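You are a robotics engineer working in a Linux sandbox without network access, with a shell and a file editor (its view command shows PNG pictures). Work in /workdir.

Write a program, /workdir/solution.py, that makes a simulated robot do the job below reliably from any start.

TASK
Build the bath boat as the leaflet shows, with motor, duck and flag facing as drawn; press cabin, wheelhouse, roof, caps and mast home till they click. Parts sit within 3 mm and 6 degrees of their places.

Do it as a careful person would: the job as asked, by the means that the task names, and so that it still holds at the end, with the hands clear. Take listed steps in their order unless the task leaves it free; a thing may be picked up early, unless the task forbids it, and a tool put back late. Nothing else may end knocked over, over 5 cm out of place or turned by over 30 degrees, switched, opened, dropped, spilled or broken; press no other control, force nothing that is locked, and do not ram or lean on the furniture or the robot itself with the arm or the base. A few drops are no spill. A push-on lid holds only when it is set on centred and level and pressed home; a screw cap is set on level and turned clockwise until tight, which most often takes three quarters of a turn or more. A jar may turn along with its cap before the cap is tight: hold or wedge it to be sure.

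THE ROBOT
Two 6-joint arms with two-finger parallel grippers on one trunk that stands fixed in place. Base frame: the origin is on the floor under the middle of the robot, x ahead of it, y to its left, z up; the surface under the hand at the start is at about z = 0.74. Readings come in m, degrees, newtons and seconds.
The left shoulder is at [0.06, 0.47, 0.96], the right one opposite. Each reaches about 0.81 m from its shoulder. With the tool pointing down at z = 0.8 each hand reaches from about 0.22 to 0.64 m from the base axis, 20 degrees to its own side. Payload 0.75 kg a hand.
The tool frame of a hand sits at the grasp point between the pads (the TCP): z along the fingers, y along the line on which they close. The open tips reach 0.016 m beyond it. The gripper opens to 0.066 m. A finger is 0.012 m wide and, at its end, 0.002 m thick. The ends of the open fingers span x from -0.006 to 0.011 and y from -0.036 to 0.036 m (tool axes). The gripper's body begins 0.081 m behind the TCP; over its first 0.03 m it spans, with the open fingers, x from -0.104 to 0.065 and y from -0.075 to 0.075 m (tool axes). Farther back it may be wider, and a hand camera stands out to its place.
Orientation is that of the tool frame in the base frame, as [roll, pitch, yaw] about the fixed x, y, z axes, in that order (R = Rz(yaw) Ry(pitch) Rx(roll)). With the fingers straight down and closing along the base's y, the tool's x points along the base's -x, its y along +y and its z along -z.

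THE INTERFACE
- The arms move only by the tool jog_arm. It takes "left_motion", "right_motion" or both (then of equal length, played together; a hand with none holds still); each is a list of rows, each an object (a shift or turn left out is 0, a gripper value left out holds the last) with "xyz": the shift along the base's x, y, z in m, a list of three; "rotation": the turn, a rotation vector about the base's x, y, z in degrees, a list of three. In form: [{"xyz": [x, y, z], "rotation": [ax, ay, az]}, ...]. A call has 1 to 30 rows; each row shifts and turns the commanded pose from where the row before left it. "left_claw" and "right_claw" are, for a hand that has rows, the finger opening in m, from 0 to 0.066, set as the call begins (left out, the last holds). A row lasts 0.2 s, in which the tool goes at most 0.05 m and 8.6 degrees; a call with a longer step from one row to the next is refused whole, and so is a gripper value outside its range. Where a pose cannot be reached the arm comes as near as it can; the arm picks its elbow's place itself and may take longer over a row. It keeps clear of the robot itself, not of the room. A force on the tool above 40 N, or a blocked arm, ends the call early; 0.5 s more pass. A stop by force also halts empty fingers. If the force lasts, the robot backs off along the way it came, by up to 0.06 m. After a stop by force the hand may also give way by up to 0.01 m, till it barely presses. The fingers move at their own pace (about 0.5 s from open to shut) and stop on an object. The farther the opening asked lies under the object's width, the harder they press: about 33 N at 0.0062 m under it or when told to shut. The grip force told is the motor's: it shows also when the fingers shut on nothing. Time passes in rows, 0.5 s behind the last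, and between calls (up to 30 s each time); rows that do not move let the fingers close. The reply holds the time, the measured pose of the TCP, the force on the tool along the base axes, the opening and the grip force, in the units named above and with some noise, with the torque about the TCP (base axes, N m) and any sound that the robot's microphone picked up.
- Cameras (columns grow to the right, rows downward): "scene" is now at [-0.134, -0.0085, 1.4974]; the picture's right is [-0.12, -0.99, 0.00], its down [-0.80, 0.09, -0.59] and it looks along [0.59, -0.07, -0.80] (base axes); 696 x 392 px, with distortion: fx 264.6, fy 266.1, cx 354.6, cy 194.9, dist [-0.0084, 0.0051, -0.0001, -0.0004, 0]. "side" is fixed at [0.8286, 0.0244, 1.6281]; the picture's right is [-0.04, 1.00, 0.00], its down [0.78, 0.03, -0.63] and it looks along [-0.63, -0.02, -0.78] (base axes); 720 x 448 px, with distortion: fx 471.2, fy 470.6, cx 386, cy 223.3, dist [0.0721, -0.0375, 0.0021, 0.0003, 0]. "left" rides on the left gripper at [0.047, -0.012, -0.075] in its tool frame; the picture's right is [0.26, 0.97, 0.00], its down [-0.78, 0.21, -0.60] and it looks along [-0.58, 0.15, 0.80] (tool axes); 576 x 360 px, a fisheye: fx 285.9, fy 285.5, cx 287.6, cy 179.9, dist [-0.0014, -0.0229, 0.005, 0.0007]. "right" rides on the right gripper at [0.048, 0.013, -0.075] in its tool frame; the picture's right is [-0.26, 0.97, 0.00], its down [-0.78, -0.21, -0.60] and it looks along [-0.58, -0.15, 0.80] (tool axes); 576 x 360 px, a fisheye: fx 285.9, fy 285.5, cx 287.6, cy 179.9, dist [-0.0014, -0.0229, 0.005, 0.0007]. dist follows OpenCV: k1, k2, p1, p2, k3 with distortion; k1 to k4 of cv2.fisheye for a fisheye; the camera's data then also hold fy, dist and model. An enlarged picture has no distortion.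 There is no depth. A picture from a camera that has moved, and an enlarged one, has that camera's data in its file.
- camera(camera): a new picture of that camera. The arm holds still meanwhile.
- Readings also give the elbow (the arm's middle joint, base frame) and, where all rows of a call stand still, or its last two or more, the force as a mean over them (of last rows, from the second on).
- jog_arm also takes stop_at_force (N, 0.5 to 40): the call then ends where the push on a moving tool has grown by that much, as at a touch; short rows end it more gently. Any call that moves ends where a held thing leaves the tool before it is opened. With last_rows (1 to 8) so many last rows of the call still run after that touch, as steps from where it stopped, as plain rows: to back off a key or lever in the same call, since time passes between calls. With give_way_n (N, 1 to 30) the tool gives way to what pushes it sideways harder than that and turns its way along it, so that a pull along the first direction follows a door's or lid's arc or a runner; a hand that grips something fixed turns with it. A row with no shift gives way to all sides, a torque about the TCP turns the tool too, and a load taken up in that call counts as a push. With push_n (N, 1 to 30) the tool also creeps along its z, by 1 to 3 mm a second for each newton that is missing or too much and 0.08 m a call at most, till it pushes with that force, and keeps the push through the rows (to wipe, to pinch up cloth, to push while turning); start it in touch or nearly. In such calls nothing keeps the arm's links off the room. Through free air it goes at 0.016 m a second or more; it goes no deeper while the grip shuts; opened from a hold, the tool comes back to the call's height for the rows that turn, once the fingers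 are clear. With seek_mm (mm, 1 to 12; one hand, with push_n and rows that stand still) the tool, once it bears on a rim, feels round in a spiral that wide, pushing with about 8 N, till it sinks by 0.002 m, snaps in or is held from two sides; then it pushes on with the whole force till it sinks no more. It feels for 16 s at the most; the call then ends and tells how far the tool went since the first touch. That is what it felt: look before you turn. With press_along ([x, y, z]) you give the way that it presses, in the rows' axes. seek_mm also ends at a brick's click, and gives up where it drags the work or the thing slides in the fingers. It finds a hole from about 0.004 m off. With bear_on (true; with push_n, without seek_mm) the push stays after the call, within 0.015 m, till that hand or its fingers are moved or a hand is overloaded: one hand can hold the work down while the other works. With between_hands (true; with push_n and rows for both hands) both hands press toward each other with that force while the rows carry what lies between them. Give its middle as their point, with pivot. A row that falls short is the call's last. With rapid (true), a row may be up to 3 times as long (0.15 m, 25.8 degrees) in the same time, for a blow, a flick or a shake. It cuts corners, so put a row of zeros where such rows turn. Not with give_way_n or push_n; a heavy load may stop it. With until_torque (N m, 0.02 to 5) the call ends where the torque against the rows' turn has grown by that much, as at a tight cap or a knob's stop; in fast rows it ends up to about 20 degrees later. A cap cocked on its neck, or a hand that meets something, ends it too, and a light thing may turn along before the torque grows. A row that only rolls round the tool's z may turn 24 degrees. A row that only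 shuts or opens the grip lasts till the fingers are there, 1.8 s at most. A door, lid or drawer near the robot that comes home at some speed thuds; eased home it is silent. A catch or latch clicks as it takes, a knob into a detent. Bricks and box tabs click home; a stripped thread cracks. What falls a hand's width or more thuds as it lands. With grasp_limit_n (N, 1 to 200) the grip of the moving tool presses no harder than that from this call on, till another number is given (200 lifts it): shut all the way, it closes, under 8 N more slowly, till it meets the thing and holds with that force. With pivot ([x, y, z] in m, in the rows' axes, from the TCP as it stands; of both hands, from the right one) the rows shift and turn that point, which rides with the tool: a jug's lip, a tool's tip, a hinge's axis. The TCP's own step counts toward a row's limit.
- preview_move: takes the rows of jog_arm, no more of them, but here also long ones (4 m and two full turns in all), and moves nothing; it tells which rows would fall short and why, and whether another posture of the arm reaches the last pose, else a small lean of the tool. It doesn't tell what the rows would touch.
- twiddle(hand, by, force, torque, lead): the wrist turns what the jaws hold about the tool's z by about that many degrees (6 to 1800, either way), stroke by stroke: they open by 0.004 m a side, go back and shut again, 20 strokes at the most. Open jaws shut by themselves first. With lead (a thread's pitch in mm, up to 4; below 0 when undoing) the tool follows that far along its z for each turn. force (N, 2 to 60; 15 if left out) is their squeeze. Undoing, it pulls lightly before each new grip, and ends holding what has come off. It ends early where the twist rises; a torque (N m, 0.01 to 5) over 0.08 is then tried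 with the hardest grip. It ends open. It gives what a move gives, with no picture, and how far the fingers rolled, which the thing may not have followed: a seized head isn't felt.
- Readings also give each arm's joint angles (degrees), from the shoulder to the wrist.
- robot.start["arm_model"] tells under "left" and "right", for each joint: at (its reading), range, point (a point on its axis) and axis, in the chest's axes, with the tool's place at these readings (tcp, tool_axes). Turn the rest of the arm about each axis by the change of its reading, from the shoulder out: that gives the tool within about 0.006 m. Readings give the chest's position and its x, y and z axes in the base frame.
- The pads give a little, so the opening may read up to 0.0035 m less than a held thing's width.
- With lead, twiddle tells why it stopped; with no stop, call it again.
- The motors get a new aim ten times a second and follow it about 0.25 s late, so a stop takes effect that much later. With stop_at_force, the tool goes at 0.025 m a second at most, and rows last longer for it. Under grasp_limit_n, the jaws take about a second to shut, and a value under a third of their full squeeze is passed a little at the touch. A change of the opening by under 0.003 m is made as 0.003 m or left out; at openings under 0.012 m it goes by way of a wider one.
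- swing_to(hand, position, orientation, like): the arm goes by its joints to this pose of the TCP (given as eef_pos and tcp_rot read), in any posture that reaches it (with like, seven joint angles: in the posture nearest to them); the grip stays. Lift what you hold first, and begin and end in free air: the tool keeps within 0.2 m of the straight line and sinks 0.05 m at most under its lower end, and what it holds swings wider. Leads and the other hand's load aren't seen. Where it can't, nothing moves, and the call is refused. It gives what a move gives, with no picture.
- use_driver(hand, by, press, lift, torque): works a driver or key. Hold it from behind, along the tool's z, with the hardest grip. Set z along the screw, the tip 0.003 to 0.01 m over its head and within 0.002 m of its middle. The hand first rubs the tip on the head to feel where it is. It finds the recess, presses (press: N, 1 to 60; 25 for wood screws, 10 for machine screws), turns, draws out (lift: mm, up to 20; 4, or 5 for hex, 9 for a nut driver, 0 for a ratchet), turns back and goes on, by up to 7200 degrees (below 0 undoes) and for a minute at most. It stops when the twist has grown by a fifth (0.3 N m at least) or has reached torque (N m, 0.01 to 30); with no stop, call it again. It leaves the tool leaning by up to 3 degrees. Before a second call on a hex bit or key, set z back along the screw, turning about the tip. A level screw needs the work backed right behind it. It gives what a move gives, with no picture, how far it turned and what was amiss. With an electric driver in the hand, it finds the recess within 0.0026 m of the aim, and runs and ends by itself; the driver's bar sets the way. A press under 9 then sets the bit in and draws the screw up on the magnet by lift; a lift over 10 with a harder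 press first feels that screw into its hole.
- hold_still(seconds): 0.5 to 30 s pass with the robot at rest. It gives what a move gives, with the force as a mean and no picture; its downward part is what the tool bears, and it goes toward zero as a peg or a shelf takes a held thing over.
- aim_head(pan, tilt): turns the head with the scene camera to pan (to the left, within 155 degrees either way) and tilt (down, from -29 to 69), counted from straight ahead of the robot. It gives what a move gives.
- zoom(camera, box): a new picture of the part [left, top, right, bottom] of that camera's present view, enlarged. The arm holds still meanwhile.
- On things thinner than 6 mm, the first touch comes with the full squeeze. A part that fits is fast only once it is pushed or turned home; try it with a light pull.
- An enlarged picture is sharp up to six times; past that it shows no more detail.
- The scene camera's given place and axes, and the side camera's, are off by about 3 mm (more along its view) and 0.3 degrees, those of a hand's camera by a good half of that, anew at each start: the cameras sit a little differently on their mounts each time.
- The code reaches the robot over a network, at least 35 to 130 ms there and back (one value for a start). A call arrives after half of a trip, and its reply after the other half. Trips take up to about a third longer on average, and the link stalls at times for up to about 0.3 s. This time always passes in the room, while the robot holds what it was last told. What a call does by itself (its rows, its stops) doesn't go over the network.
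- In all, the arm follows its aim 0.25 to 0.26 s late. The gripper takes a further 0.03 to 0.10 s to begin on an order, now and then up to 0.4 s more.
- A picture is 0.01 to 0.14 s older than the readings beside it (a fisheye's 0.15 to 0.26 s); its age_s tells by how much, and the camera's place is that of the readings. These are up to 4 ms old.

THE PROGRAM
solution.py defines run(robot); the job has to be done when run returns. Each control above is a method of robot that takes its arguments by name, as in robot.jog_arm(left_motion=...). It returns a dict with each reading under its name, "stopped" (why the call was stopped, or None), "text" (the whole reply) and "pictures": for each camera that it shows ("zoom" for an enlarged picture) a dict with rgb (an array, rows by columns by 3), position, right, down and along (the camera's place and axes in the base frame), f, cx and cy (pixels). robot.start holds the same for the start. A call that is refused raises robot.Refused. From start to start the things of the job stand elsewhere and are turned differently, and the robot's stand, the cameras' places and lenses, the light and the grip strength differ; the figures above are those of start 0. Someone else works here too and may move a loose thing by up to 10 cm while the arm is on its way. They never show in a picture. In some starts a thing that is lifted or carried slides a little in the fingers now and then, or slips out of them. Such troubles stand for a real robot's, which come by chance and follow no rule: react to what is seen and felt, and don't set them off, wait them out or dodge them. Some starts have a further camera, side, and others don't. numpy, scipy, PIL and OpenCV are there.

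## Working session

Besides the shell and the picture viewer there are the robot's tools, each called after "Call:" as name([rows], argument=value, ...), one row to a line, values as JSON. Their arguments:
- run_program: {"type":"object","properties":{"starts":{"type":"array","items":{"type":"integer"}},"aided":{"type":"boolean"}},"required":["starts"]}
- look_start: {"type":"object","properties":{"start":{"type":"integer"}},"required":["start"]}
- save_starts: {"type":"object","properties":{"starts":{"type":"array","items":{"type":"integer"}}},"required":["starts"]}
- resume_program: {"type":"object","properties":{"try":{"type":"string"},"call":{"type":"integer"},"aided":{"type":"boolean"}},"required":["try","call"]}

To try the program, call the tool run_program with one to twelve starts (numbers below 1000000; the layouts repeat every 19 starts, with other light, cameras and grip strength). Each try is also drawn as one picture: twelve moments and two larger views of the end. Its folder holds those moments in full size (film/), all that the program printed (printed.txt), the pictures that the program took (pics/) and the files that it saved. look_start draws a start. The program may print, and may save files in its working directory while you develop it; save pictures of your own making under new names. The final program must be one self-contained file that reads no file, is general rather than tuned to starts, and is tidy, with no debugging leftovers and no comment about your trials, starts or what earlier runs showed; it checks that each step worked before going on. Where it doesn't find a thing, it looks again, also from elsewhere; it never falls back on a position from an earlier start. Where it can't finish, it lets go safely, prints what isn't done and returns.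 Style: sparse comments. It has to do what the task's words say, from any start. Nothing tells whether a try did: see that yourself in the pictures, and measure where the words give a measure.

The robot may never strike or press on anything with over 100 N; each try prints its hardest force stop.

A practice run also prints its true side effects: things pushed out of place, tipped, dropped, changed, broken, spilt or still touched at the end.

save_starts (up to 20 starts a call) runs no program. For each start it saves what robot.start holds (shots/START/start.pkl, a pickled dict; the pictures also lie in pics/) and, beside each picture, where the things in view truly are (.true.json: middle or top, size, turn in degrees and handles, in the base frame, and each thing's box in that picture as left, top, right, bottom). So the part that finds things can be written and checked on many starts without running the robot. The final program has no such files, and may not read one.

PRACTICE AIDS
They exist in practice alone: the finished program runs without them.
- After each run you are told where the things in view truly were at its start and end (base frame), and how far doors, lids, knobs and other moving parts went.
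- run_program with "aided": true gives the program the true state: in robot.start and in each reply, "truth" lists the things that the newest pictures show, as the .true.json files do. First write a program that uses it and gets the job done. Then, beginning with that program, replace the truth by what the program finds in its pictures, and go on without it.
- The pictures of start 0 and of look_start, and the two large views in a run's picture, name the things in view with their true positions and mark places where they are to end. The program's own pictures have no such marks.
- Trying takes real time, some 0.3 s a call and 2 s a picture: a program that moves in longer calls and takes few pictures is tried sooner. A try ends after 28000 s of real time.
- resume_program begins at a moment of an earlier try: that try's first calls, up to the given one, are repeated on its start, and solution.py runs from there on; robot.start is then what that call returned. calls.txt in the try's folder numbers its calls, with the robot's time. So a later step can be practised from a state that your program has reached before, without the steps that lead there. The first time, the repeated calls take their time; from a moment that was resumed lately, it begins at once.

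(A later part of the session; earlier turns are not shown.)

```bash
cd /workdir && cat src/o_eyes.py
```

```text
# ---------------------------------------------------------------- keeping track of the things

SEARCH_ORDER = (HULL, DECK, WHEEL, CABIN, ROOF, MOTOR, CAP, CAP, RING, DUCK, MAST, WHEELHOUSE, FUNNEL, FUNNEL, BALLAST)


def model_doubt(sight, size):
    """How far a fit may be off for the shapes being a little wrong: most along the line of sight."""
    along, shape = np.outer(unit(sight), unit(sight)), 0.12 * MM / size
    shift = (0.1 * MM + 0.001 * norm(sight)) ** 2 * np.eye(3) + (norm(sight) * (0.002 + shape)) ** 2 * along
    return block_diag(shift, (0.1 * DEG + shape) ** 2 * np.eye(3))


def in_line(view, body, others):
    """Those of the others that may hide part of a body."""
    eye = view.T[:3, 3]
    sight, size = middle(*body) - eye, body[0].radius
    hiding = []
    for shape, T in others:
        other = middle(shape, T) - eye
        cones = sum(math.asin(min(1, r / norm(v))) for r, v in ((size, sight), (shape.radius, other)))
        if shape in FINGERS.values() or (angle(sight, other) < cones and norm(other) - shape.radius < norm(sight) + size):
            hiding.append((shape, T))
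    return hiding


def visible_share(view, bodies, hiding):
    uv, z = view.project(apply(bodies[0][1], surface(bodies[0][0], 6)))
    inside = float((view.holds(uv) & (z > 0.02)).mean())
    if inside < 0.03:
        return 0.0
    alone, amid = (len(Drawing(view, bodies + others, len(bodies), 40).inside(9999)[0]) for others in ([], hiding))
    return inside * amid / max(alone, 1)


def convincing(fit):
    return fit.length >= 30 and fit.edges > 0.3 and (fit.score > 0.36 or fit.edges > 0.35)


def refuted(fit):
    return fit.length >= 30 and fit.edges < (0.24 if fit.paint < -0.8 else 0.15)


class Bench:
    """The two arms and the things on the table, as far as the cameras have shown them."""

    def __init__(self, robot):
        self.robot, self.belief = robot, Belief()
        self.arms = [Arm(robot, self.belief, name) for name in ("left", "right")]
        self.things = [Thing(self.belief, kind) for kind in SEARCH_ORDER]
        self.hull, self.furniture, self.boards = self.things[0], [(STAND, np.eye(4))], []
        self.caution, self.given_up, self.uneasy = 20, [], False

    @property
    def fixtures(self):
        return self.furniture + [board.body for board in self.boards]

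    def bodies(self, *without):
        held = [arm.held for arm in self.arms]
        return self.fixtures + [t.body for t in self.things if t.placed and t not in without and t not in held]

    def relief(self, *without):
        return Relief(self.bodies(*without))

    def group(self, thing):
        """A thing and all that is built firmly onto it; the deck has play on its posts."""
        firm = [t for t in self.things if t.parent is thing and t.built and t.kind is not DECK]
        return [thing] + [member for t in firm for member in self.group(t)]

    def inside(self, P):
        return self.between_boards.find_simplex(P[..., :2]) >= 0

    def park(self, arm):
        if not arm.parked:
            goal = pose([0.25, 0.46 * arm.side, 1.08], DOWN)
            arm.fly(goal, self.relief() if self.boards else Relief([(STAND, np.eye(4)), (UNSEEN, np.eye(4))]), self.caution)
            arm.parked = True

    def fly(self, arm, goal, descent=0.0):
        self.park(self.arms[arm is self.arms[0]])
        arm.fly(goal, self.relief(), self.caution, descent)

    def overview(self):
        """A sharp picture of the table from the head, with the arms out of the way."""
        for arm in self.arms:
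            self.park(arm)
        self.robot.aim_head(pan=0, tilt=52)
        whole = View(self.robot.camera(camera="scene")["pictures"]["scene"])
        uv = whole.project(np.array(list(itertools.product((0.18, 0.72), (-0.62, 0.62), (0.74, 0.8)))))[0]
        tile = whole.size // 6
        low, high = np.maximum(uv.min(0), 0), np.minimum(uv.max(0), whole.size) - tile
        xs, ys = (np.linspace(a, b, math.ceil((b - a) / (n - 3)) + 1).astype(int) for a, b, n in zip(low, high, tile))
        boxes = [[int(v) for v in (x, y, x + tile[0], y + tile[1])] for y in ys for x in xs]
        return View(stitched([self.robot.zoom(camera="scene", box=box)["pictures"]["zoom"] for box in boxes]))

    def survey(self):
        view = self.overview()
        self.search(view, self.hull, region(0.17, 0.56, -0.62, 0.62))
        for kind, side in zip(BOARDS, (1, -1)):
            fit = find(view, kind, self.bodies(), region(0.17, 0.5, *sorted((0.1 * side, 0.55 * side))), 3)
            if fit is None or fit.edges < 0.2:
                raise Trouble("the parts boards are not in sight")
            self.boards.append(Thing(self.belief, kind))
            self.boards[-1].reset(pose([*fit.T[:2, 3], TABLE], rz(heading(fit.T))), doubts(4, 0.1, 0.02, 1))
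        self.centre = np.mean([board.T[:3, 3] for board in self.boards], 0)
        self.between_boards = Delaunay(np.vstack([apply(board.T, board.shape.convex)[:, :2] for board in self.boards]))
        for kind, offset in ((LEAFLET, (0.3, 0, 0)), (TRAY, (0.29, 0.4, 0)), (TRAY, (0.29, -0.4, 0))):
            T = fit_near(view, kind, self.centre + offset, self.bodies()).T
            self.furniture.append((kind.shape, pose([*T[:2, 3], TABLE], rz(heading(T)))))
        for thing in self.things:
            if not thing.known:
                self.search(view, thing, self.near_boards(0.0))

    def near_boards(self, more):
        x, y, _ = self.centre
        return region(max(0.17, x - 0.14 - more), x + 0.21 + more, y - 0.53 - more, y + 0.53 + more)

    def search(self, view, thing, allowed, least=0.4):
        others = [t.body for t in self.things if t.known and t is not thing and not t.rides_on(thing)]
        others += [finger.body for arm in self.arms for finger in arm.fingers]
        kind, load = thing.kind, [t for t in self.things if t.rides_on(thing)]
        if load:
            kind = Kind(kind.name, merged([(t.shape, inv(thing.T) @ t.T) for t in [thing, *load]]), kind.paint, kind.grips)
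        fit = find(view, kind, self.fixtures + others, allowed, wrong=thing.wrong)
        if fit and fit.score > least and fit.edges > 0.25:
            self.put_at(thing, fit.T)
        elif fit and fit.score > (thing.hunch[0] if thing.hunch else 0.25):
            thing.hunch = fit.score, fit.T

    def put_at(self, thing, T):
        if thing is self.hull:
            thing.reset(pose([*T[:2, 3], TABLE], rz(heading(T))), doubts(5, 3, 0.5, 3))
        else:
            thing.reset(T, doubts(5, 4, 6, 6))
        thing.known = thing.placed = True
        thing.rested = thing.sure = False
        thing.hunch, thing.facing = None, 0.0
        self.rest(thing)

    def lose(self, thing):
        if not thing.sure:
            thing.wrong.append(thing.middle)
        thing.hand_over(None)
        thing.known = False

    def rest(self, thing):
        """Takes in that a loose thing touches the ground and does not sink into it."""
        if thing.parent:
            return
        margin = 0.001
        if self.boards:
            H = min(self.boards, key=lambda board: norm(board.middle - thing.middle)).relative_to(thing)[:2]
            margin += math.sqrt(np.diag(H @ self.belief.P @ H.T).max())
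        if not thing.rested:
            self.settle(thing, margin)
        points = apply(thing.T, thing.shape.convex)
        sunk = (ground(points, self.fixtures, -2 * margin) - points[:, 2]).max()
        if sunk > 0.0012:
            thing.loosen(doubts(0.3, 0.5, 1, 0) * (sunk / MM) ** 2)
            self.belief.observe(thing.relative_to(None)[2:3], np.array([sunk]), [0.3 * MM])

    def settle(self, thing, margin):
        """A thing lies flat where it can; else its lowest point is on the ground. Boards' edges are known within margin."""
        T, H, P = thing.T, thing.relative_to(None), self.belief.P
        points = apply(T, thing.shape.convex)
        heights = np.array([ground(points, self.fixtures, grown) for grown in (-margin, margin)])
        flat = levelled(thing.kind, -T[2, :3])
        upright = abs(flat[2]) > 0.5
        axes = np.array([unit(np.cross(T[:3, 2], EZ))] if thing.kind.rolls and not upright else [EX, EY])
        turn = axes @ rotvec(align(T[:3, :3] @ flat, -EZ))
        wobble = math.sqrt(np.diag(axes @ H[3:] @ P @ H[3:].T @ axes.T).max())
        even = np.ptp(heights) == 0 or thing is self.hull
        lies_flat = norm(turn) < 15 * DEG if even else norm(turn) < 2.5 * DEG and wobble < 1.2 * DEG
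        if lies_flat and (upright or thing.kind not in (DUCK, MAST)):
            height = TABLE if thing is self.hull else heights.max()
            rise = height + ((thing.shape.convex - thing.shape.middle) @ flat).max() - thing.middle[2]
            rows, residual = np.vstack([H[2], axes @ H[3:]]), np.r_[rise, turn]
            spread = np.array([0.25 * MM] + [0.1 * DEG + 0.1 * MM / thing.shape.radius] * len(axes))
        elif even or (wobble < 2 * DEG and norm(turn) > 4 * DEG):
            k = points[:, 2].argmin()
            if np.ptp(heights[:, k]) > 0 and points[k, 2] > TABLE + 0.004:
                return
            rows = (lever(points[k] - thing.middle) @ H)[2:3]
            residual, spread = heights[:1, k] - points[k, 2], np.array([0.5 * MM + wobble * thing.shape.radius / 2])
        else:
            return
        if np.all(residual ** 2 < 12 * (np.diag(rows @ P @ rows.T) + 4 * spread ** 2)):
            self.belief.observe(rows, residual, spread)
            thing.rested = len(rows) > 1 or wobble < DEG

    def track(self, view, camera, group, hiding, beat=0.0):
        """Fits a rigid group to a hand's picture and, if that convinces, takes it into the belief."""
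        rough = None
        while True:
            view.T, bodies = camera.T, [t.body for t in group]
            others = in_line(view, bodies[0], [t.body for t in hiding])
            centre = middle(*bodies[0])
            H = lever(centre) @ (group[0].jacobian() - camera.jacobian())
            doubt = H @ self.belief.P @ H.T + model_doubt(centre - view.T[:3, 3], bodies[0][0].radius)
            outline = Drawing(view, bodies + others, len(bodies), 60).outline(60)
            if len(outline.P) < 12:
                return rough
            J = sensitivity(view, *outline.locate(view), centre)
            reach, guess = 6 if rough else 2.5 * math.sqrt(np.percentile(((J @ doubt) * J).sum(1), 80)), None
            if reach > 16:
                small = view.reduced(min(reach / 16, 8))
                guess = best_shift(small, bodies, others, 18)[1][0][1]
                reach = min(reach, 4 * view.f / small.f + 6)
            fit = Fit(view, bodies, doubt, others, max(reach, 6), guess)
            fit.taken = convincing(fit) and fit.edges > beat and fit.change @ fit.prior @ fit.change < 60
            if not fit.taken:
                return rough or fit
            final = rough or (guess is None and norm(fit.change[:3]) < 2 * MM and norm(fit.change[3:]) < 2 * DEG)
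            self.belief.absorb(H, doubt, fit, final)
            if final:
                return fit
            rough = fit

    def hiding(self, arm, group):
        elsewhere = [other.held for other in self.arms if other is not arm]
        return arm.fingers + [t for t in self.things if t.known and t not in group + elsewhere]

    def look(self, arm, *focus):
        """Takes a picture with a hand's camera and follows up the things in it. Returns those that were recognised."""
        self.view = view = arm.photo()
        eye, seen = view.T[:3, 3], []
        if not arm.held and arm.width > 0.06 and self.caution:
            self.track(view, arm.camera, arm.fingers, [])
        near = [t for t in self.things if t.known and norm(t.middle - eye) < 0.3 + t.shape.radius
                and (t in focus or not t.parent or (t.kind is DECK and t.built))]
        for thing in sorted(near, key=lambda t: (t.parent is not None, t in focus and t is not self.hull,
                                                 -t.shape.radius / norm(t.middle - eye))):
            if thing.known and self.follow_up(view, arm, thing, thing in focus):
                seen.append(thing)
                self.rest(thing)
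        for board in self.boards if seen and self.caution else ():
            if norm(board.middle - eye) < 0.35:
                self.track(view, arm.camera, [board], self.hiding(arm, []))
        for thing in seen:
            self.rest(thing)
        return seen

    def follow_up(self, view, arm, thing, wanted):
        """Brings a thing's pose up to date; one that is plainly not there counts as lost."""
        view.T, group = arm.camera.T, self.group(thing)
        hiding = self.hiding(arm, group)
        share = visible_share(view, [t.body for t in group], in_line(view, thing.body, [t.body for t in hiding]))
        fit = share > (0.04 if wanted or thing is self.hull else 0.5) and self.track(view, arm.camera, group, hiding)
        if not fit:
            return False
        plain = share > (0.25 if wanted or thing is self.hull else 0.75)
        if not fit.taken and (wanted or (plain and (refuted(fit) or convincing(fit)))):
            fit = self.find_again(view, arm, thing, fit) or fit
        thing.doubted = plain and not fit.taken and refuted(fit)
        if thing.doubted and not thing.built and thing is not arm.held:
            self.lose(thing)
        if fit.taken and share > 0.7 and not thing.built:
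            if wanted or not thing.sure:
                self.check_twins(view, arm, thing, fit.others)
            if thing.kind is DUCK:
                self.check_facing(view, arm, thing, fit.others)
        return fit.taken

    def find_again(self, view, arm, thing, first):
        """Looks more widely round the place where a thing was expected."""
        group, held = self.group(thing), thing is arm.held
        hiding, beat = self.hiding(arm, group), 0.0 if convincing(first) else first.edges + 0.08
        if thing is self.hull:
            strays = [] if held else [doubts(6, 0.3, 0.3, 3), doubts(20, 0.3, 0.3, 10)]
        elif held:
            strays = [np.diag(np.square([4 * MM, MM, 4 * MM, 4 * DEG, 14 * DEG, 4 * DEG]))]
        else:
            strays = [doubts(1.5, 0.5, 0.5, 3) if thing.built else doubts(4, 3, 5, 8)]
        for doubt in strays:
            before = self.belief.P.copy()
            thing.loosen(doubt)
            fit = self.track(view, arm.camera, group, hiding, beat)
            if fit and fit.taken:
                thing.rested = False
                return fit
            self.belief.P = before
        if thing is self.hull or thing.built:
            return None
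        view.T, others = arm.camera.T, [t.body for t in hiding]
        if held:
            fit = fit_in_hand(view, thing.body, arm.tool.T, first.others)
            if convincing(fit) and fit.edges > first.edges + 0.12:
                return self.turn_to(view, arm, thing, fit.T)
        else:
            fit = fit_near(view, thing.kind, thing.middle, self.fixtures + others)
            if fit.edges > max(0.4, beat) and fit.score > 0.5 and apart(thing.shape, fit.T, others):
                self.put_at(thing, fit.T)
                return self.track(view, arm.camera, group, hiding)
        return None

    def turn_to(self, view, arm, thing, T):
        thing.local, thing.rested = thing.local @ inv(thing.T) @ T, False
        thing.loosen(doubts(1.5, 1.5, 4, 8))
        return self.track(view, arm.camera, [thing], self.hiding(arm, [thing]))

    def check_twins(self, view, arm, thing, others):
        """Tries the poses that look nearly the same, and lying flat where a thing seems to lean."""
        view.T, doubt, kind = arm.camera.T, doubts(1.5, 1.5, 4, 12), thing.kind
        fit = Fit(view, [thing.body], doubt, others, 6)
        rivals, down = [fit.T @ turn for turn in kind.twins], -thing.T[2, :3]
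        if not thing.parent and angle(levelled(kind, down), down) > 3 * DEG:
            flat = thing.T @ about(thing.shape.middle / MM, align(levelled(kind, down), down))
            rivals.append(grounded(view, thing.shape, flat, self.fixtures))
        best = best_of(view, fit, rivals, doubt, 0.06 if thing.sure else 0.02)
        if best is not fit:
            self.turn_to(view, arm, thing, best.T)
        thing.sure = thing.sure or norm(thing.middle - view.T[:3, 3]) < 0.2

    def check_facing(self, view, arm, duck, others):
        """The beak is small and often hidden, so what the pictures say of it is added up."""
        view.T = arm.camera.T
        duck.facing = 0.9 * duck.facing + beak_evidence(view, duck.T, others)
        best = duck.facing.argmax()
        if duck.facing[best] > duck.facing[[-1, 0, 1]].max() + 0.02:
            duck.facing = np.roll(duck.facing, -best)
            self.turn_to(view, arm, duck, duck.T @ DUCK_TURNS[best])

    def vantage(self, arm, target, away, turn=None):
        """A pose from which a hand's camera sees a spot from so far away, and what it costs."""
        yaws = np.arange(0, 360, 15) * DEG
        sight = apply(arm.mount, away * unit([0, -0.12, 1]))
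        T = np.array([pose(target - rz(yaw) @ DOWN @ sight, rz(yaw) @ DOWN) for yaw in yaws])
        cost = posture_cost(arm.tool, T) + (0 if turn is None else 1 - np.cos(yaws - turn))
        cost[self.relief().clearance(placed(T, arm.points(WIDE)), 15 + self.caution)[0] < (15 + self.caution) * MM] = np.inf
        return T[cost.argmin()], cost.min()

    def tour(self, more=0.0):
        """Each hand looks over its side of the table, which also tells how it truly sits."""
        spots = ((0.0, 0.0, 1.0), (0.1, 0.2, 2.6), (0.1, 0.42, 0.8), (-0.04, 0.4, -1.2), (-0.04, 0.2, 0.0))
        for arm in self.arms:
            for x, y, turn in spots:
                target = self.centre + [x, y * arm.side, 0] if y or not self.hull.known else self.hull.middle
                T, cost = self.vantage(arm, target, 0.27, -turn * arm.side)
                if np.isfinite(cost) and not arm.held:
                    self.fly(arm, T)
                    arm.grip(WIDE)
                    self.look(arm)
                    for thing in self.things:
                        if not thing.known:
                            self.view.T = arm.camera.T
                            self.search(self.view, thing, self.near_boards(more), 0.55)
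                    if more and all(t.known for t in self.things):
                        return

    def review(self, view):
        """Loose parts that the head's picture does not show at their places count as lost."""
        standing = [t for t in self.things if t.known and not any(t is arm.held for arm in self.arms)]
        for thing in standing:
            if not thing.parent and thing is not self.hull:
                others = in_line(view, thing.body, [t.body for t in standing if t is not thing]) + self.furniture[:1]
                guess = best_shift(view.reduced(1.5), [thing.body], others, 12)[1][0][1]
                fit = Fit(view, [thing.body], doubts(8, 2, 3, 4), others, 6, guess)
                if fit.score < 0.36 and visible_share(view, [thing.body], others) > 0.6:
                    self.lose(thing)

    def locate(self, *wanted):
        """Looks for lost things from the head and, if one of the wanted is still missing, with the hands."""
        lost = [t for t in self.things if not t.known]
        if self.uneasy or any(t in wanted or t not in self.given_up for t in lost):
            view, self.uneasy = self.overview(), False
            self.review(view)
            lost = [t for t in self.things if not t.known]
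            for thing in lost:
                self.search(view, thing, self.near_boards(0.1))
        if not all(t.known for t in wanted):
            self.tour(0.1)
        for thing in lost:
            if not thing.known and thing.hunch:
                self.put_at(thing, thing.hunch[1])
        self.given_up = [t for t in lost if not t.known]
        for thing in wanted:
            if not thing.known:
                thing.wrong = []
                raise Trouble(f"the {thing.name} is not in sight")
```

```bash
cd /workdir && cat src/m_plan.py src/k_kin.py
```

```text
# ---------------------------------------------------------------- planning

PINCH = 3.8 * MM
EXTRA_MOVE = 2.5


@functools.lru_cache(None)
def surface(shape, spacing):
    """Points all over a shape, about so many mm apart."""
    points = []
    for a, b, c, d in shape.points[shape.quads]:
        u, v = (np.linspace(0, 1, int(max(norm(p), norm(q)) / (spacing * MM)) + 2)[:, None]
                for p, q in ((b - a, c - d), (d - a, c - b)))
        points.append(((a + u * (b - a)) + v[:, None] * ((d + u * (c - d)) - (a + u * (b - a)))).reshape(-1, 3))
    points = np.vstack(points)
    return points[np.unique(np.round(points / (0.8 * spacing * MM)), axis=0, return_index=True)[1]]


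def finger_points(spacing, z0, z1):
    P = surface(FINGERS[1], spacing)
    P = P[(P[:, 2] > z0 * MM) & (P[:, 2] < z1 * MM)]
    return np.vstack([P, P * [1, -1, 1]]), np.repeat([EY, -EY], len(P), 0)


def placed(T, P, shifts=0):
    """Points of the tool's frame for many tool poses."""
    return (P + shifts) @ T[:, :3, :3].transpose(0, 2, 1) + T[:, None, :3, 3]


TIPS, SHANKS = finger_points(3, -6, 17), finger_points(7, -82, -6)


def housing_points(side):
    return np.vstack([surface(shape, 16) for shape in (*HOUSING, LENS[side])])


class Relief:
    """The height of everything that stands on the table, on a millimetre grid."""
    CORNER = np.array([0.0, -0.8])

    def __init__(self, bodies):
        self.bodies, self.maps = bodies, {0: np.full((1600, 850), TABLE, np.float32)}
        quads = np.vstack([apply(T, s.points)[s.quads[s.normals @ T[2, :3] > -0.05]] for s, T in bodies])
        corners = np.round((quads[..., :2] - self.CORNER) / MM * 16).astype(np.int32)
        tops = quads[..., 2].max(1)
        for i in np.argsort(tops):
            cv2.fillConvexPoly(self.maps[0], corners[i], tops[i], shift=4)

    def grown(self, mm):
        if mm not in self.maps:
            side = 2 * int(0.7 * mm) + 1
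            disc = cv2.getStructuringElement(cv2.MORPH_CROSS, (2 * mm + 2 - side,) * 2)
            self.maps[mm] = cv2.dilate(cv2.dilate(self.maps[0], np.ones((side, side))), disc)
        return self.maps[mm]

    def cells(self, P):
        x, y = ((P[..., k] - self.CORNER[k]) / MM + 0.5 for k in (0, 1))
        return y.astype(int).clip(0, 1599) * 850 + x.astype(int).clip(0, 849)

    def clearance(self, P, *margins):
        """How high each set of points stays over the relief when that is grown sideways by each margin."""
        cells = self.cells(P)
        return [(P[..., 2] - self.grown(mm).take(cells)).min(-1) for mm in margins]

    def flat_round(self):
        """For each cell, how far level ground reaches on all sides."""
        height = self.maps[0]
        flat = (self.grown(1) - height < 0.002) & (height < BOARD_TOP + 0.002)
        return cv2.distanceTransform(flat.astype(np.uint8), cv2.DIST_L2, 3) * MM


class Grasps:
    """All the ways to pinch a kind of part in which the hand stays clear of it: tool poses in the part's frame."""

    def __init__(self, kind):
        rows = []
        for grip, flip, a, depth in itertools.product(kind.grips, (1, -1), range(0, 360, 10), (12.5, 9.5)):
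            y = flip * grip.axis
            z = rot(grip.axis * a * DEG) @ (-EZ if abs(y[2]) < 0.5 else -unit(grip.point))
            R = np.c_[np.cross(y, z), y, z]
            beak_hidden = (1 - R[0, 0]) / 2 * (kind is DUCK)
            rows.append((pose(grip.point - R @ [PINCH, 0, depth * MM], R), grip.width, grip.builds,
                         grip.cost + 0.25 * (depth > 11) + 1.5 * beak_hidden, depth * MM))
        T, width, builds, cost, depth = (np.array(column) for column in zip(*rows))
        play = np.minimum(0.005, (0.066 - width) / 2)
        ok = np.array([self.clear(kind, *row) for row in zip(T, width, play)])
        self.T, self.width, self.builds, self.cost, self.depth, self.play = (
            column[ok] for column in (T, width, builds, cost, depth, play))

    def with_one_more(self, like, T):
        more = copy.copy(self)
        for name, column in vars(self).items():
            setattr(more, name, np.concatenate([column, [T if name == "T" else column[like]]]))
        return more

    @staticmethod
    def clear(kind, T, width, play):
        x, y, z = apply(inv(T), surface(kind.shape, 2.5)).T / MM
        near = (z < 17) & (np.abs(y) > width / MM / 2 + 0.4)
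        x0, x1, inner, outer = (np.interp(z[near], FINGER[:, 0], FINGER[:, k]) for k in range(1, 5))
        out = np.abs(y[near]) - width / MM / 2
        touches = (x[near] > x0 - 1) & (x[near] < x1 + 1) & (out > inner + 0.4 + 1.6 * (kind is HULL))
        return z.min() > -60 and not np.any(touches & (out < outer + play / MM + 1))


grasps_of = functools.lru_cache(None)(Grasps)


def beyond(value, start, scale):
    return np.maximum((value - start) / scale, 0) ** 2


def posture_cost(tool, T):
    q, kin = tool.joints_for(T), tool.kin
    bend = q[:, 2] - kin.crook + min(0, tool.offsets[2])
    pitch = q[:, 4] + min(0, tool.offsets[4])
    ok = np.all((q > kin.low + 7 * DEG) & (q < kin.high - 7 * DEG), 1) & (np.abs(q[:, 0]) < 120 * DEG)
    ok &= (bend > 22 * DEG) & (pitch > 15 * DEG) & (np.abs(q[:, 3]) < 150 * DEG)
    cost = (0.8 * beyond(bend, 45 * DEG, -23 * DEG) + 0.6 * beyond(pitch, 35 * DEG, -15 * DEG)
            + 0.3 * beyond(np.abs(q[:, 3]), 0, 90 * DEG) + 0.2 * beyond(np.abs(q[:, 5]), 90 * DEG, 90 * DEG))
    return np.where(ok, cost, np.inf)


def room_cost(relief, side, T, width, play):
    """Infinite where the hand would touch something, else the more the tighter it is."""
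    wide = (width / 2 + play)[:, None, None]
    tips = np.concatenate([placed(T, TIPS[0], TIPS[1] * w) for w in (wide, width[:, None, None] / 2)], 1)
    tips = relief.clearance(tips, 2, 4, 9)
    shanks = relief.clearance(placed(T, SHANKS[0], SHANKS[1] * wide), 4, 7, 13)
    housing = relief.clearance(placed(T, housing_points(side)), 10, 15, 24)
    tight = [(a < least) | (b < 2 * least) | (c < over) for a, b, c, least, over in
             zip(tips, shanks, housing, (0.0008, 0.001, 0.002), (0.005, 0.009, 0.016))]
    return np.where(tight[0], np.inf, 1.5 * tight[1] + 0.3 * tight[2])


def grasp_costs(arm, grasps, poses, relief, lift=0.03, seated=False, wanted=True):
    """What it costs an arm to hold a part at each of these poses with each grasp."""
    poses = np.array(poses)
    lean = np.arccos(-(poses[:, 2, :3] @ grasps.T[:, :3, 2].T).clip(-1, 1))
    slope = np.arcsin(np.abs(poses[:, 2, :3] @ grasps.T[:, :3, 1].T).clip(0, 1))
    i, j = np.nonzero((lean < 62 * DEG) & (slope < 28 * DEG) & wanted & (grasps.builds | (not seated)))
    T = poses[i] @ grasps.T[j]
    cost = np.maximum(posture_cost(arm.tool, T), posture_cost(arm.tool, pose(lift * EZ) @ T))
    cost += (5 if seated else 1) * beyond(lean[i, j], 0, 45 * DEG) + beyond(slope[i, j], 0, 20 * DEG) + grasps.cost[j]
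    open_ones = np.flatnonzero(np.isfinite(cost))
    for k in np.array_split(open_ones, len(open_ones) // 300 + 1):
        cost[k] += room_cost(relief, arm.side, T[k], grasps.width[j[k]], grasps.play[j[k]])
    table = np.full(lean.shape, np.inf)
    table[i, j] = cost
    return table


class Move:
    def __init__(self, arm, grasps, index, goal, final, cost):
        self.arm, self.index, self.goal, self.final, self.cost = arm, index, goal, final, cost
        self.grasp, self.width = grasps.T[index], grasps.width[index]
        self.opening = self.width + 2 * grasps.play[index]
        self.pinch = np.array([PINCH, 0, grasps.depth[index]])


def plan(arms, kind, start, goals, relief, stops=(), entry=0.0, seated=False, goal_costs=0.0, hold=None, shunned=()):
    """The first move on the cheapest way from the start to one of the goals, maybe by way of stops, or None.

    hold: the move whose grasp is already made. shunned: moves that went wrong."""
    grasps = grasps_of(kind)
    if hold:
        actual = inv(hold.arm.held.local)
        slid = gap(actual, grasps.T[hold.index])[:3]
        grasps = grasps.with_one_more(hold.index, shifted(actual, unit(slid) * min(norm(slid), 0.003)))
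    n = len(grasps.T)

    def costs(poses, wanted=True, **more):
        wanted = np.broadcast_to(wanted, n * len(arms)).reshape(-1, n)
        return np.hstack([grasp_costs(arm, grasps, poses, relief, wanted=w, **more) for arm, w in zip(arms, wanted)])

    if hold:
        first = np.where(np.arange(n * len(arms)) == n * arms.index(hold.arm) + n - 1, 0, np.inf)
    else:
        first = costs([start])[0]
    if np.isinf(first).all():
        return None
    alike = np.zeros((len(arms), n))
    for move in shunned:
        alike[arms.index(move.arm)] += 1.5 * ((grasps.T[:, :3, :3] * move.grasp[:3, :3]).sum((1, 2)) > 2.6)
    last = costs(goals, True if len(stops) else np.isfinite(first), lift=entry + 0.02, seated=seated)
    tables, places = [last + np.reshape(goal_costs, (-1, 1)) + alike.ravel()], [goals]
    if len(stops):
        between = costs(stops)
        for _ in range(2):
            tables.append(between + (between + tables[-1].min(0)).min(1)[:, None] + EXTRA_MOVE)
            places.append(stops)
    totals = [table + first + (0 if hold else alike.ravel()) for table in tables]
    k = int(np.argmin([total.min() for total in totals]))
    i, j = np.unravel_index(totals[k].argmin(), totals[k].shape)
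    if np.isinf(totals[k][i, j]):
        return None
    move = Move(arms[j // n], grasps, j % n, places[k][i], k == 0, totals[k][i, j])
    move.index = hold.index if hold else move.index
    return move


def levelled(kind, down):
    """The nearest direction that points down when a part lies flat."""
    ways = [EZ, -EZ] + ([unit(down * [1, 1, 0])] if kind.rolls else [EX, -EX, EY, -EY])
    return max(ways, key=lambda way: way @ down)


def resting(shape, down, yaw, spot):
    R = rz(yaw) @ align(down, -EZ)
    return pose([*(spot - R @ shape.middle)[:2], spot[2] - (shape.convex @ R[2]).min()], R)


def free_spots(arms, relief, inside, radius, count=4):
    """Level, open places on the table for setting a part down, some for each arm."""
    P = np.dstack(np.meshgrid(np.arange(0.24, 0.6, 0.01), np.arange(-0.6, 0.6, 0.01), [0.0])).reshape(-1, 3)
    P = P[inside(P)]
    cells = relief.cells(P)
    P[:, 2] = relief.maps[0].take(cells)
    low = relief.maps[0] < BOARD_TOP + 0.003
    room = cv2.distanceTransform(low.astype(np.uint8), cv2.DIST_L2, 3).take(cells) * MM
    level_enough = relief.flat_round().take(cells) > radius + 0.008
    spots = []
    for arm in arms:
        reach = np.linalg.norm((P - arm.kin.shoulder)[:, :2], axis=1)
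        cost = beyond(room - radius, 0.07, -0.035) + beyond(reach, 0.42, 0.08) + beyond(reach, 0.34, -0.08)
        cost[~level_enough | (reach > 0.62)] = np.inf
        for _ in range(count):
            if np.isfinite(cost).any():
                spots.append(P[cost.argmin()])
                cost[np.linalg.norm(P - spots[-1], axis=1) < 0.06] = np.inf
    return spots


def on_hull(seat):
    mate = next((s for s in STEPS if s.kind is seat.mate), None)
    return on_hull(mate) @ seat.local if mate else seat.local


def berths(arms, hull, parts, relief, inside):
    """Poses of the hull on the bare table, with what it costs to build there, best first."""
    grid = itertools.product(np.arange(0.27, 0.46, 0.015), np.arange(-0.12, 0.121, 0.015), range(0, 360, 15))
    poses = np.array([hull] + [pose([x, y, TABLE], rz(a * DEG)) for x, y, a in grid])
    outline = surface(HULL.shape, 8)
    outline = placed(poses, outline[outline[:, 2] < 0.014] * [1, 1, 0] + 0.004 * EZ)
    near, fair, wide = (c > 0 for c in relief.clearance(outline, 8, 20, 35))
    cost = np.where(near & inside(outline).all(1), 1.5 * ~fair + 0.7 * ~wide, np.inf)
    cost[0] = min(cost[0], 2.2)
    for seat in STEPS:
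        part = next(T for kind, T in parts if kind is seat.kind)
        shoulder = min((arm.kin.shoulder for arm in arms), key=lambda p: norm(p - part[:3, 3]))
        wrist = (poses @ on_hull(seat))[:, :3, 3] + (seat.entry + 0.03 + arms[0].kin.hand) * EZ
        cost += beyond(np.linalg.norm(wrist - shoulder, axis=1), 0.545, 0.04) + beyond(wrist[:, 0], 0.29, -0.05)
    cost[1:] += EXTRA_MOVE
    best = np.argsort(cost)[:60]
    best = best[np.isfinite(cost[best])]
    return poses[best], cost[best], best == 0


# ---------------------------------------------------------------- the arms' geometry

class Kinematics:
    """Closed-form model of one arm: waist, shoulder, elbow and a three-axis wrist."""

    def __init__(self, model, chest):
        used = [0, 1, 3, 4, 5, 6]
        points = np.array(model["point"])[used]
        self.shoulder = points[1] + np.round(chest, 3)
        side = float(np.sign(model["axis"][0][2]))
        self.signs = np.array([side, 1, 1, side, 1, side])
        limits = np.radians(np.array(model["range"])[used]) * self.signs[:, None]
        self.low, self.high = limits.min(1), limits.max(1)
        upper = points[2] - points[1]
        self.upper = norm(upper)
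        out = rz(side * model["at"][0] * DEG) @ EX
        self.crook = math.atan2(upper @ out, upper[2]) - model["at"][1] * DEG
        self.fore = norm(points[4] - points[2])
        self.hand = norm(np.array(model["tcp"]) - points[4])

    def chain(self, q):
        R0 = rz(q[0])
        R2 = R0 @ ry(q[1] + q[2])
        R3 = R2 @ rz(q[3])
        R = R3 @ ry(q[4]) @ rz(q[5])
        elbow = self.shoulder + self.upper * (R0 @ ry(q[1] + self.crook))[:, 2]
        wrist = elbow + self.fore * R2[:, 2]
        axes = np.array([EZ, R0[:, 1], R0[:, 1], R2[:, 2], R3[:, 1], R[:, 2]])
        points = np.array([self.shoulder, self.shoulder, elbow, wrist, wrist, wrist])
        return pose(wrist + self.hand * R[:, 2], R), axes, points

    def forward(self, q):
        return self.chain(q)[0]

    def jacobian(self, q):
        T, axes, points = self.chain(q)
        return np.vstack([np.cross(axes, T[:3, 3] - points).T, axes.T])

    def solve(self, T):
        """Joint angles for any number of tool poses; out of reach, the elbow is straight."""
        x, y, z = np.moveaxis(T[..., :3, 3] - self.hand * T[..., :3, 2] - self.shoulder, -1, 0)
        c = np.clip((x * x + y * y + z * z - self.upper ** 2 - self.fore ** 2) / (2 * self.upper * self.fore), -1, 1)
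        waist, bend = np.arctan2(y, x), np.arccos(c)
        lean = np.arctan2(np.hypot(x, y), z) - np.arctan2(self.fore * np.sin(bend), self.upper + self.fore * c)
        cw, sw, cp, sp = np.cos(waist), np.sin(waist), np.cos(lean + bend), np.sin(lean + bend)
        forearm = np.stack([cw * cp, sw * cp, -sp, -sw, cw, 0 * c, cw * sp, sw * sp, cp], -1)
        W = forearm.reshape(*c.shape, 3, 3) @ T[..., :3, :3]
        return np.stack([waist, lean - self.crook, bend + self.crook, np.arctan2(W[..., 1, 2], W[..., 0, 2]),
                         np.arccos(W[..., 2, 2].clip(-1, 1)), np.arctan2(W[..., 2, 1], -W[..., 2, 0])], -1)

    def nearest(self, T, near):
        return near + wrap(self.solve(T) - near)
```

```bash
cd /workdir && cat hooks.py ctl.py mk.sh exp/all.py lg.sh
```

```text
# ---- dev hooks
import pickle, time, traceback, os
from PIL import Image
np.set_printoptions(precision=2, suppress=True, linewidth=220)
LOG = open("log.txt", "w")
STATE = dict(n=0, calls=0, fits=[], reply=None)
def log(*a): print(f"[{STATE['calls']}]", *a, file=LOG, flush=True)
class Proxy:
    def __init__(s, robot): s._r = robot; s.start = robot.start; s.Refused = robot.Refused
    def __getattr__(s, name):
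        f = getattr(s._r, name)
        def call(**k):
            STATE['calls'] += 1
            r = f(**k); STATE['reply'] = r
            if name == 'jog_arm':
                known = ('time_s', 'left_', 'right_', 'chest', 'head pan', 'left joints', 'right joints')
                extra = [l for l in r['text'].split('\n') if not l.startswith(known)]
                if extra or r['stopped']: log('   TEXT', r['stopped'], extra)
            return r
        return call
def wrap_method(cls, name, after=None, before=None):
    old = getattr(cls, name)
    def new(self, *a, **k):
        if before: before(self, *a, **k)
        r = old(self, *a, **k)
        if after: after(self, r, *a, **k)
        return r
    setattr(cls, name, new)
def mmdeg(d): return np.round(d[:3] / MM, 1).tolist(), np.round(d[3:] / DEG, 1).tolist()
def after_follow(s, r, path, pace=0.04, touching=False):
    e = gap(s.kin.forward(path[-1]), s.kin.forward(s.tool.q))
    log(f"  {s.name[0]} go p{np.round(s.tool.T[:3, 3], 4).tolist()} off", *mmdeg(e), 'F', np.round(s.force).astype(int).tolist(), f'w{s.width * 1000:.1f}',
        'T' * touching, 'q', np.round(s.tool.q / DEG).astype(int).tolist() if pace > .02 else ''.join('-0+'[int(round(t)) + 1] for t in s.taken))
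wrap_method(Arm, 'follow', after_follow)
SENDS = []
def before_send(s, orders, **k): STATE['pre'] = (s.order, s.tool.q, s.sag, time.process_time())
def after_send(s, r, orders, **k): SENDS.append(dict(arm=s.name, call=STATE['calls'], pre=STATE['pre'], orders=np.array(orders), q=s.tool.q, force=s.force, t=STATE['reply']['time_s'], held=s.held and s.held.name, opts=k, want=STATE.pop('want', None)))
wrap_method(Arm, 'send', after_send, before_send)
wrap_method(Arm, 'follow', None, lambda s, path, pace=0.04, touching=False: STATE.update(want=(path[-1], touching, pace)))
wrap_method(Arm, 'grip', lambda s, r, w: log(f"  {s.name[0]} grip {w * 1000:.1f} -> {s.width * 1000:.1f} F", np.round(s.force).astype(int).tolist(), STATE['reply'][s.name + '_finger_force']))
def after_track(s, fit, view, camera, group, hiding, beat=0):
    if fit is None: return
    name = getattr(group[0], 'name', 'fingers')
    STATE['fits'].append((name, fit, view.project(fit.outline.P)[0] if False else fit.outline.locate(fit.drawing.view)[1] * view.f / fit.drawing.view.f, group))
    log(f"    fit {name:12} {'ok ' if fit.taken else 'BAD'} e{fit.edges:.2f} p{fit.paint:.1f} n{fit.length} m{fit.change @ fit.prior @ fit.change:.0f}", *mmdeg(fit.change))
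wrap_method(Bench, 'track', after_track)
def before_look(s, arm, *focus):
    STATE['fits'] = []; STATE['n'] += 1; log(f"  LOOK {STATE['n']} {arm.name[0]}", [t.name for t in focus])
    STATE['t0'] = time.process_time()
TRUE = {'hull': 'toy boat hull', 'motor': 'clockwork motor', 'ballast': 'ballast weight', 'paddle wheel': 'paddle wheel', 'cabin': 'boat cabin', 'deck': 'upper deck', 'duck': 'duck captain', 'wheelhouse': 'wheelhouse', 'roof': 'wheelhouse roof', 'funnel': 'boat funnel', 'cap': 'funnel cap', 'life ring': 'toy life ring', 'mast': 'flag mast'}
def after_look(s, seen, arm, *focus):
    view = s.view; view.T = arm.camera.T
    im = np.ascontiguousarray(view.rgb).copy()
    im = cv2.resize(im, None, fx=1.5, fy=1.5, interpolation=cv2.INTER_CUBIC)
    taken = {id(g[0]): f.taken for _, f, _, g in STATE['fits']}
    items = [t for t in s.things if t.known and t is not s.arms[arm is s.arms[0]].held] + arm.fingers
    for t in items:
        if visible_share(view, [t.body], []) == 0: continue
        o = Drawing(view, [t.body] + in_line(view, t.body, [u.body for u in items if u is not t]), 1, 200).outline(120)
        col = {True: (0, 255, 0), False: (255, 0, 0), None: (0, 255, 255)}[taken.get(id(t))]
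        for p in (view.project(o.P)[0] + .5) * 1.5 - .5:
            cv2.circle(im, (int(p[0] * 16), int(p[1] * 16)), 10, col, -1, cv2.LINE_AA, 4)
    cv2.putText(im, f"{STATE['n']} {arm.name} call {STATE['calls']}", (3, 16), 0, 0.6, (255, 255, 0), 2)
    Image.fromarray(im).save(f"look{STATE['n']:03d}.jpg", quality=88)
    pickle.dump(dict(T=view.T, f=view.f, centre=view.centre, arm=arm.name, width=arm.width, tool=arm.tool.T, q=arm.tool.q, call=STATE['calls'],
                     jpg=cv2.imencode('.png', view.rgb)[1], truth=STATE['reply'].get('truth'), held=arm.held and s.things.index(arm.held),
                     things=[(t.name, t.T, t.known, t.built) for t in s.things]), open(f"look{STATE['n']:03d}.pkl", 'wb'))
    tr = STATE['reply'].get('truth') or []
    for t in set(focus) & set(seen):
        c = [u for u in tr if u['name'] == TRUE[t.name]]
        H = t.relative_to(arm.tool); sd = np.sqrt(np.diag(H @ s.belief.P @ H.T))
        u = min(c, key=lambda u: norm(u['centre'] - t.middle)) if c else None
        log(f"    = {t.name} at", np.round(t.middle, 4).tolist(), f"yaw {heading(t.T) / DEG:.1f} tilt {angle(t.T[:3, 2], EZ) / DEG:.1f} sd", *mmdeg(sd),
            *(['true', u['centre'], u['yaw'], u['tilt']] if u else []))
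    if s.caution: log('    offsets', arm.tool.offsets / DEG, 'cam', *mmdeg(gap(arm.mount, arm.camera.local)), f"cpu {time.process_time() - STATE['t0']:.1f}")
wrap_method(Bench, 'look', after_look, before_look)
wrap_method(Bench, 'search', lambda s, r, view, t, *a: log('  search', t.name, t.known, np.round(t.middle, 3).tolist(), f"tilt {angle(t.T[:3, 2], EZ) / DEG:.0f}"))
wrap_method(Bench, 'find_again', lambda s, r, view, arm, t, first: log('    find_again', t.name, bool(r and r.taken)))
wrap_method(Bench, 'lose', None, lambda s, t: log('LOSE', t.name))
wrap_method(Bench, 'turn_to', None, lambda s, v, a, t, T: log('    turn_to', t.name, *mmdeg(gap(t.T, T))))
def after_overview(s, view): Image.fromarray(view.rgb).save(f"over{STATE['calls']:04d}.jpg", quality=85)
wrap_method(Bench, 'overview', after_overview)
_trouble = Trouble.__init__
def trouble_init(s, *a): log('TROUBLE', *a); _trouble(s, *a)
Trouble.__init__ = trouble_init
def after_plan(s, m, part, seat):
    if not m: return log('NOPLAN', part.name)
    log(f"PLAN {part.name} {m.arm.name} final {m.final} cost {m.cost:.1f} lean {angle((part.T @ m.grasp)[:3, 2], -EZ) / DEG:.0f}->{angle((m.goal @ m.grasp)[:3, 2], -EZ) / DEG:.0f} w{m.width * 1000:.0f} goal", np.round(m.goal[:3, 3], 3).tolist(), 'hold' * bool(s.hold), f't {STATE["reply"]["time_s"] if "time_s" in STATE["reply"] else 0}')
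if 'Builder' in globals():
    wrap_method(Builder, 'next_move', after_plan)
    wrap_method(Builder, 'pick', None, lambda s, p, m: log('PICK', p.name))
    wrap_method(Builder, 'insert', lambda s, r, p, *a: log('PUT done, snapped', p.snapped), lambda s, p, m, seat: log('PUT', p.name))
    wrap_method(Builder, 'set_down', None, lambda s, p, m: log('SETDOWN', p.name))
    wrap_method(Builder, 'let_go', None, lambda s: log('LETGO'))
    wrap_method(Builder, 'dragged', None, lambda s, pl: log('  DRAG', np.round(pl.offset / MM, 1).tolist()))
    wrap_method(Builder, 'sits', lambda s, r, p, seat: log('SITS', p.name, r, *mmdeg(s.misfit(p, seat))))
    wrap_method(Builder, 'install', lambda s, r, seat: STATE.setdefault('done', []).append(seat.kind.name))
    wrap_method(Placing, '__init__', lambda s, r, *a: STATE.update(placing=s))
    wrap_method(Builder, 'release', None, lambda s, pl: (log(f'  RELEASE at {pl.height * 1000:.1f}'), STATE.update(placing=None)))
    def hh(s): return f"h {STATE['placing'].height * 1000:.1f}" if STATE.get('placing') and s.held else ''
    def lateral(s): return mmdeg(np.r_[STATE['placing'].offset, s.miss(*STATE['placing'].aim(0), s.tool.q)[0][3:]])
    def after_steer(s, r, goal, point=np.zeros(3), *a, **k):
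        if r: log('      miss', *mmdeg(s.miss(goal, point, s.tool.q)[0]), hh(s))
    wrap_method(Arm, 'steer', after_steer)
    wrap_method(Arm, 'press', lambda s, r, f: log(f'  press {f}', np.round(s.force, 1).tolist(), hh(s), lateral(s), f'w{s.width * 1000:.1f}', 'CLICK' * s.clicked))
    wrap_method(Arm, 'shake', lambda s, r, p, f: log(f'  shake {f}', np.round(s.force).tolist(), hh(s), lateral(s), 'CLICK' * s.clicked))
    wrap_method(Builder, 'engage', lambda s, r, pl: log('  ENGAGED aside', pl.aside / MM), lambda s, pl: log(f'  ENGAGE entry {pl.entry * 1000:.1f}'))
    # checkpoints
    import io
    def singletons():
        d = {}
        for n, v in globals().items():
            if isinstance(v, (Kind, Shape, type)) : d[n] = v
            if isinstance(v, Kind): d[n + '.shape'] = v.shape
        for i, v in enumerate(BOARDS): d[f'B{i}'] = v; d[f'B{i}.shape'] = v.shape
        return d
    def save_state(s, name):
        ids = {id(v): n for n, v in singletons().items()}; ids[id(s.robot)] = 'robot'
        class P(pickle.Pickler):
            def persistent_id(self, o): return ids.get(id(o))
        view, s.view = getattr(s, 'view', None), None
        with open(name, 'wb') as f: P(f).dump((s, STATE['calls'], STATE['n'], STATE.get('step')))
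        s.view = view
    def load_state(name, robot):
        d = singletons(); d['robot'] = robot
        class U(pickle.Unpickler):
            def persistent_load(self, n): return d[n]
        s, STATE['calls'], STATE['n'], STATE['step'] = U(open(name, 'rb')).load()
        return s
    def before_install(s, seat):
        STATE['step'] = STEPS.index(seat); log(f"STEP {STATE['step']} {seat.kind.name} call {STATE['calls']}")
        try: save_state(s, f"ck{STATE['step']:02d}.pkl")
        except Exception as e: log('no checkpoint', repr(e))
    wrap_method(Builder, 'install', None, before_install)
    def after_held(s, r, arm, part, mate=None):
        if arm.held and STATE.get('placing'): log('    in hand', *mmdeg(gap(inv(s.hold.grasp), arm.held.local)), 'offset', np.round(STATE['placing'].offset / MM, 1).tolist(), f"tilt {STATE['placing'].tilt / DEG:.1f}")
    wrap_method(Builder, 'inspect', after_held)
for extra in globals().get('MORE_HOOKS', []): extra()
_run = run
def run(robot):
    t0 = time.time()
    try: _run(Proxy(robot))
    except Exception: log(traceback.format_exc()); print(traceback.format_exc()[-700:])
    pickle.dump(SENDS, open('sends.pkl', 'wb'))
    print(f"done {len(STATE.get('done', []))} calls {STATE['calls']} looks {STATE['n']} real {time.time() - t0:.0f}s cpu {time.process_time():.0f}s")
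from ck import *
def data(runs=('019','020')):
    rows=[]
    for run in sorted(sum((glob.glob(f'/workdir/runs/{r}_start*') for r in runs),[])):
        if not os.path.exists(run+'/ck00.pkl'): continue
        S=pickle.load(open(run+'/sends.pkl','rb')); last={}
        for s in S:
            s['run']=run[-11:]; s['prev']=last.get(s['arm']); last[s['arm']]=s; rows.append(s)
    return rows
if __name__=='__main__':
    D=[s for s in data() if s['want'] and not s['want'][1] and s['force'][2]<9]
    kin=load('020_start31',0).arms[0].kin
    for j in (1,2):
        print('joint',j)
        for key in sorted({(s['run'],s['arm']) for s in D})[::3]:
            d=[s for s in D if (s['run'],s['arm'])==key and abs(s['q'][j]-s['pre'][1][j])>.15*DEG and s['want'][2]<.02]
            if len(d)<40: continue
            e=np.array([s['orders'][-1][j]-s['q'][j] for s in d])/DEG; sg=np.array([np.sign(s['q'][j]-s['pre'][1][j]) for s in d])
            P=[kin.chain(s['q']) for s in d]
            lev=np.array([[np.cross(a[j],p[k]-p[j])[2] for k in(2,4)]+[np.cross(a[j],T[:3,3]-p[j])[2]] for T,a,p in P])
            g=lev[:,1]/np.abs(lev[:,1]).mean()
            X=np.c_[np.ones(len(d)),g-g.mean(),sg,sg*(g-g.mean())]
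            c=np.linalg.lstsq(X,e,rcond=None)[0]; print(key,len(d),c,'rms',round((e-X@c).std(),3))
#!/bin/bash
# dev build: pieces, an optional override, hooks
cd /workdir; cat src/*.py $1 hooks.py > solution.py; python -c "import ast;ast.parse(open('solution.py').read())"
def build(self):
    self.survey(); self.tour(); self.caution = 0; self.berth()
    for seat in STEPS:
        try: self.install(seat)
        except Trouble as t:
            print("FAILED", t)
            if self.hold or seat.kind in (CABIN, DECK): raise
Builder.build=build
#!/bin/bash
# lg.sh run from to : log lines between two calls
awk -v a=$2 -v b=$3 '{n=substr($1,2)+0; if(n>=a&&n<=b)print}' /workdir/runs/$1/log.txt | sed -e 's/, / /g' -e 's/-0\.0\b/0/g' -e 's/\b0\.0\b/0/g' -e 's/  */ /g'
```

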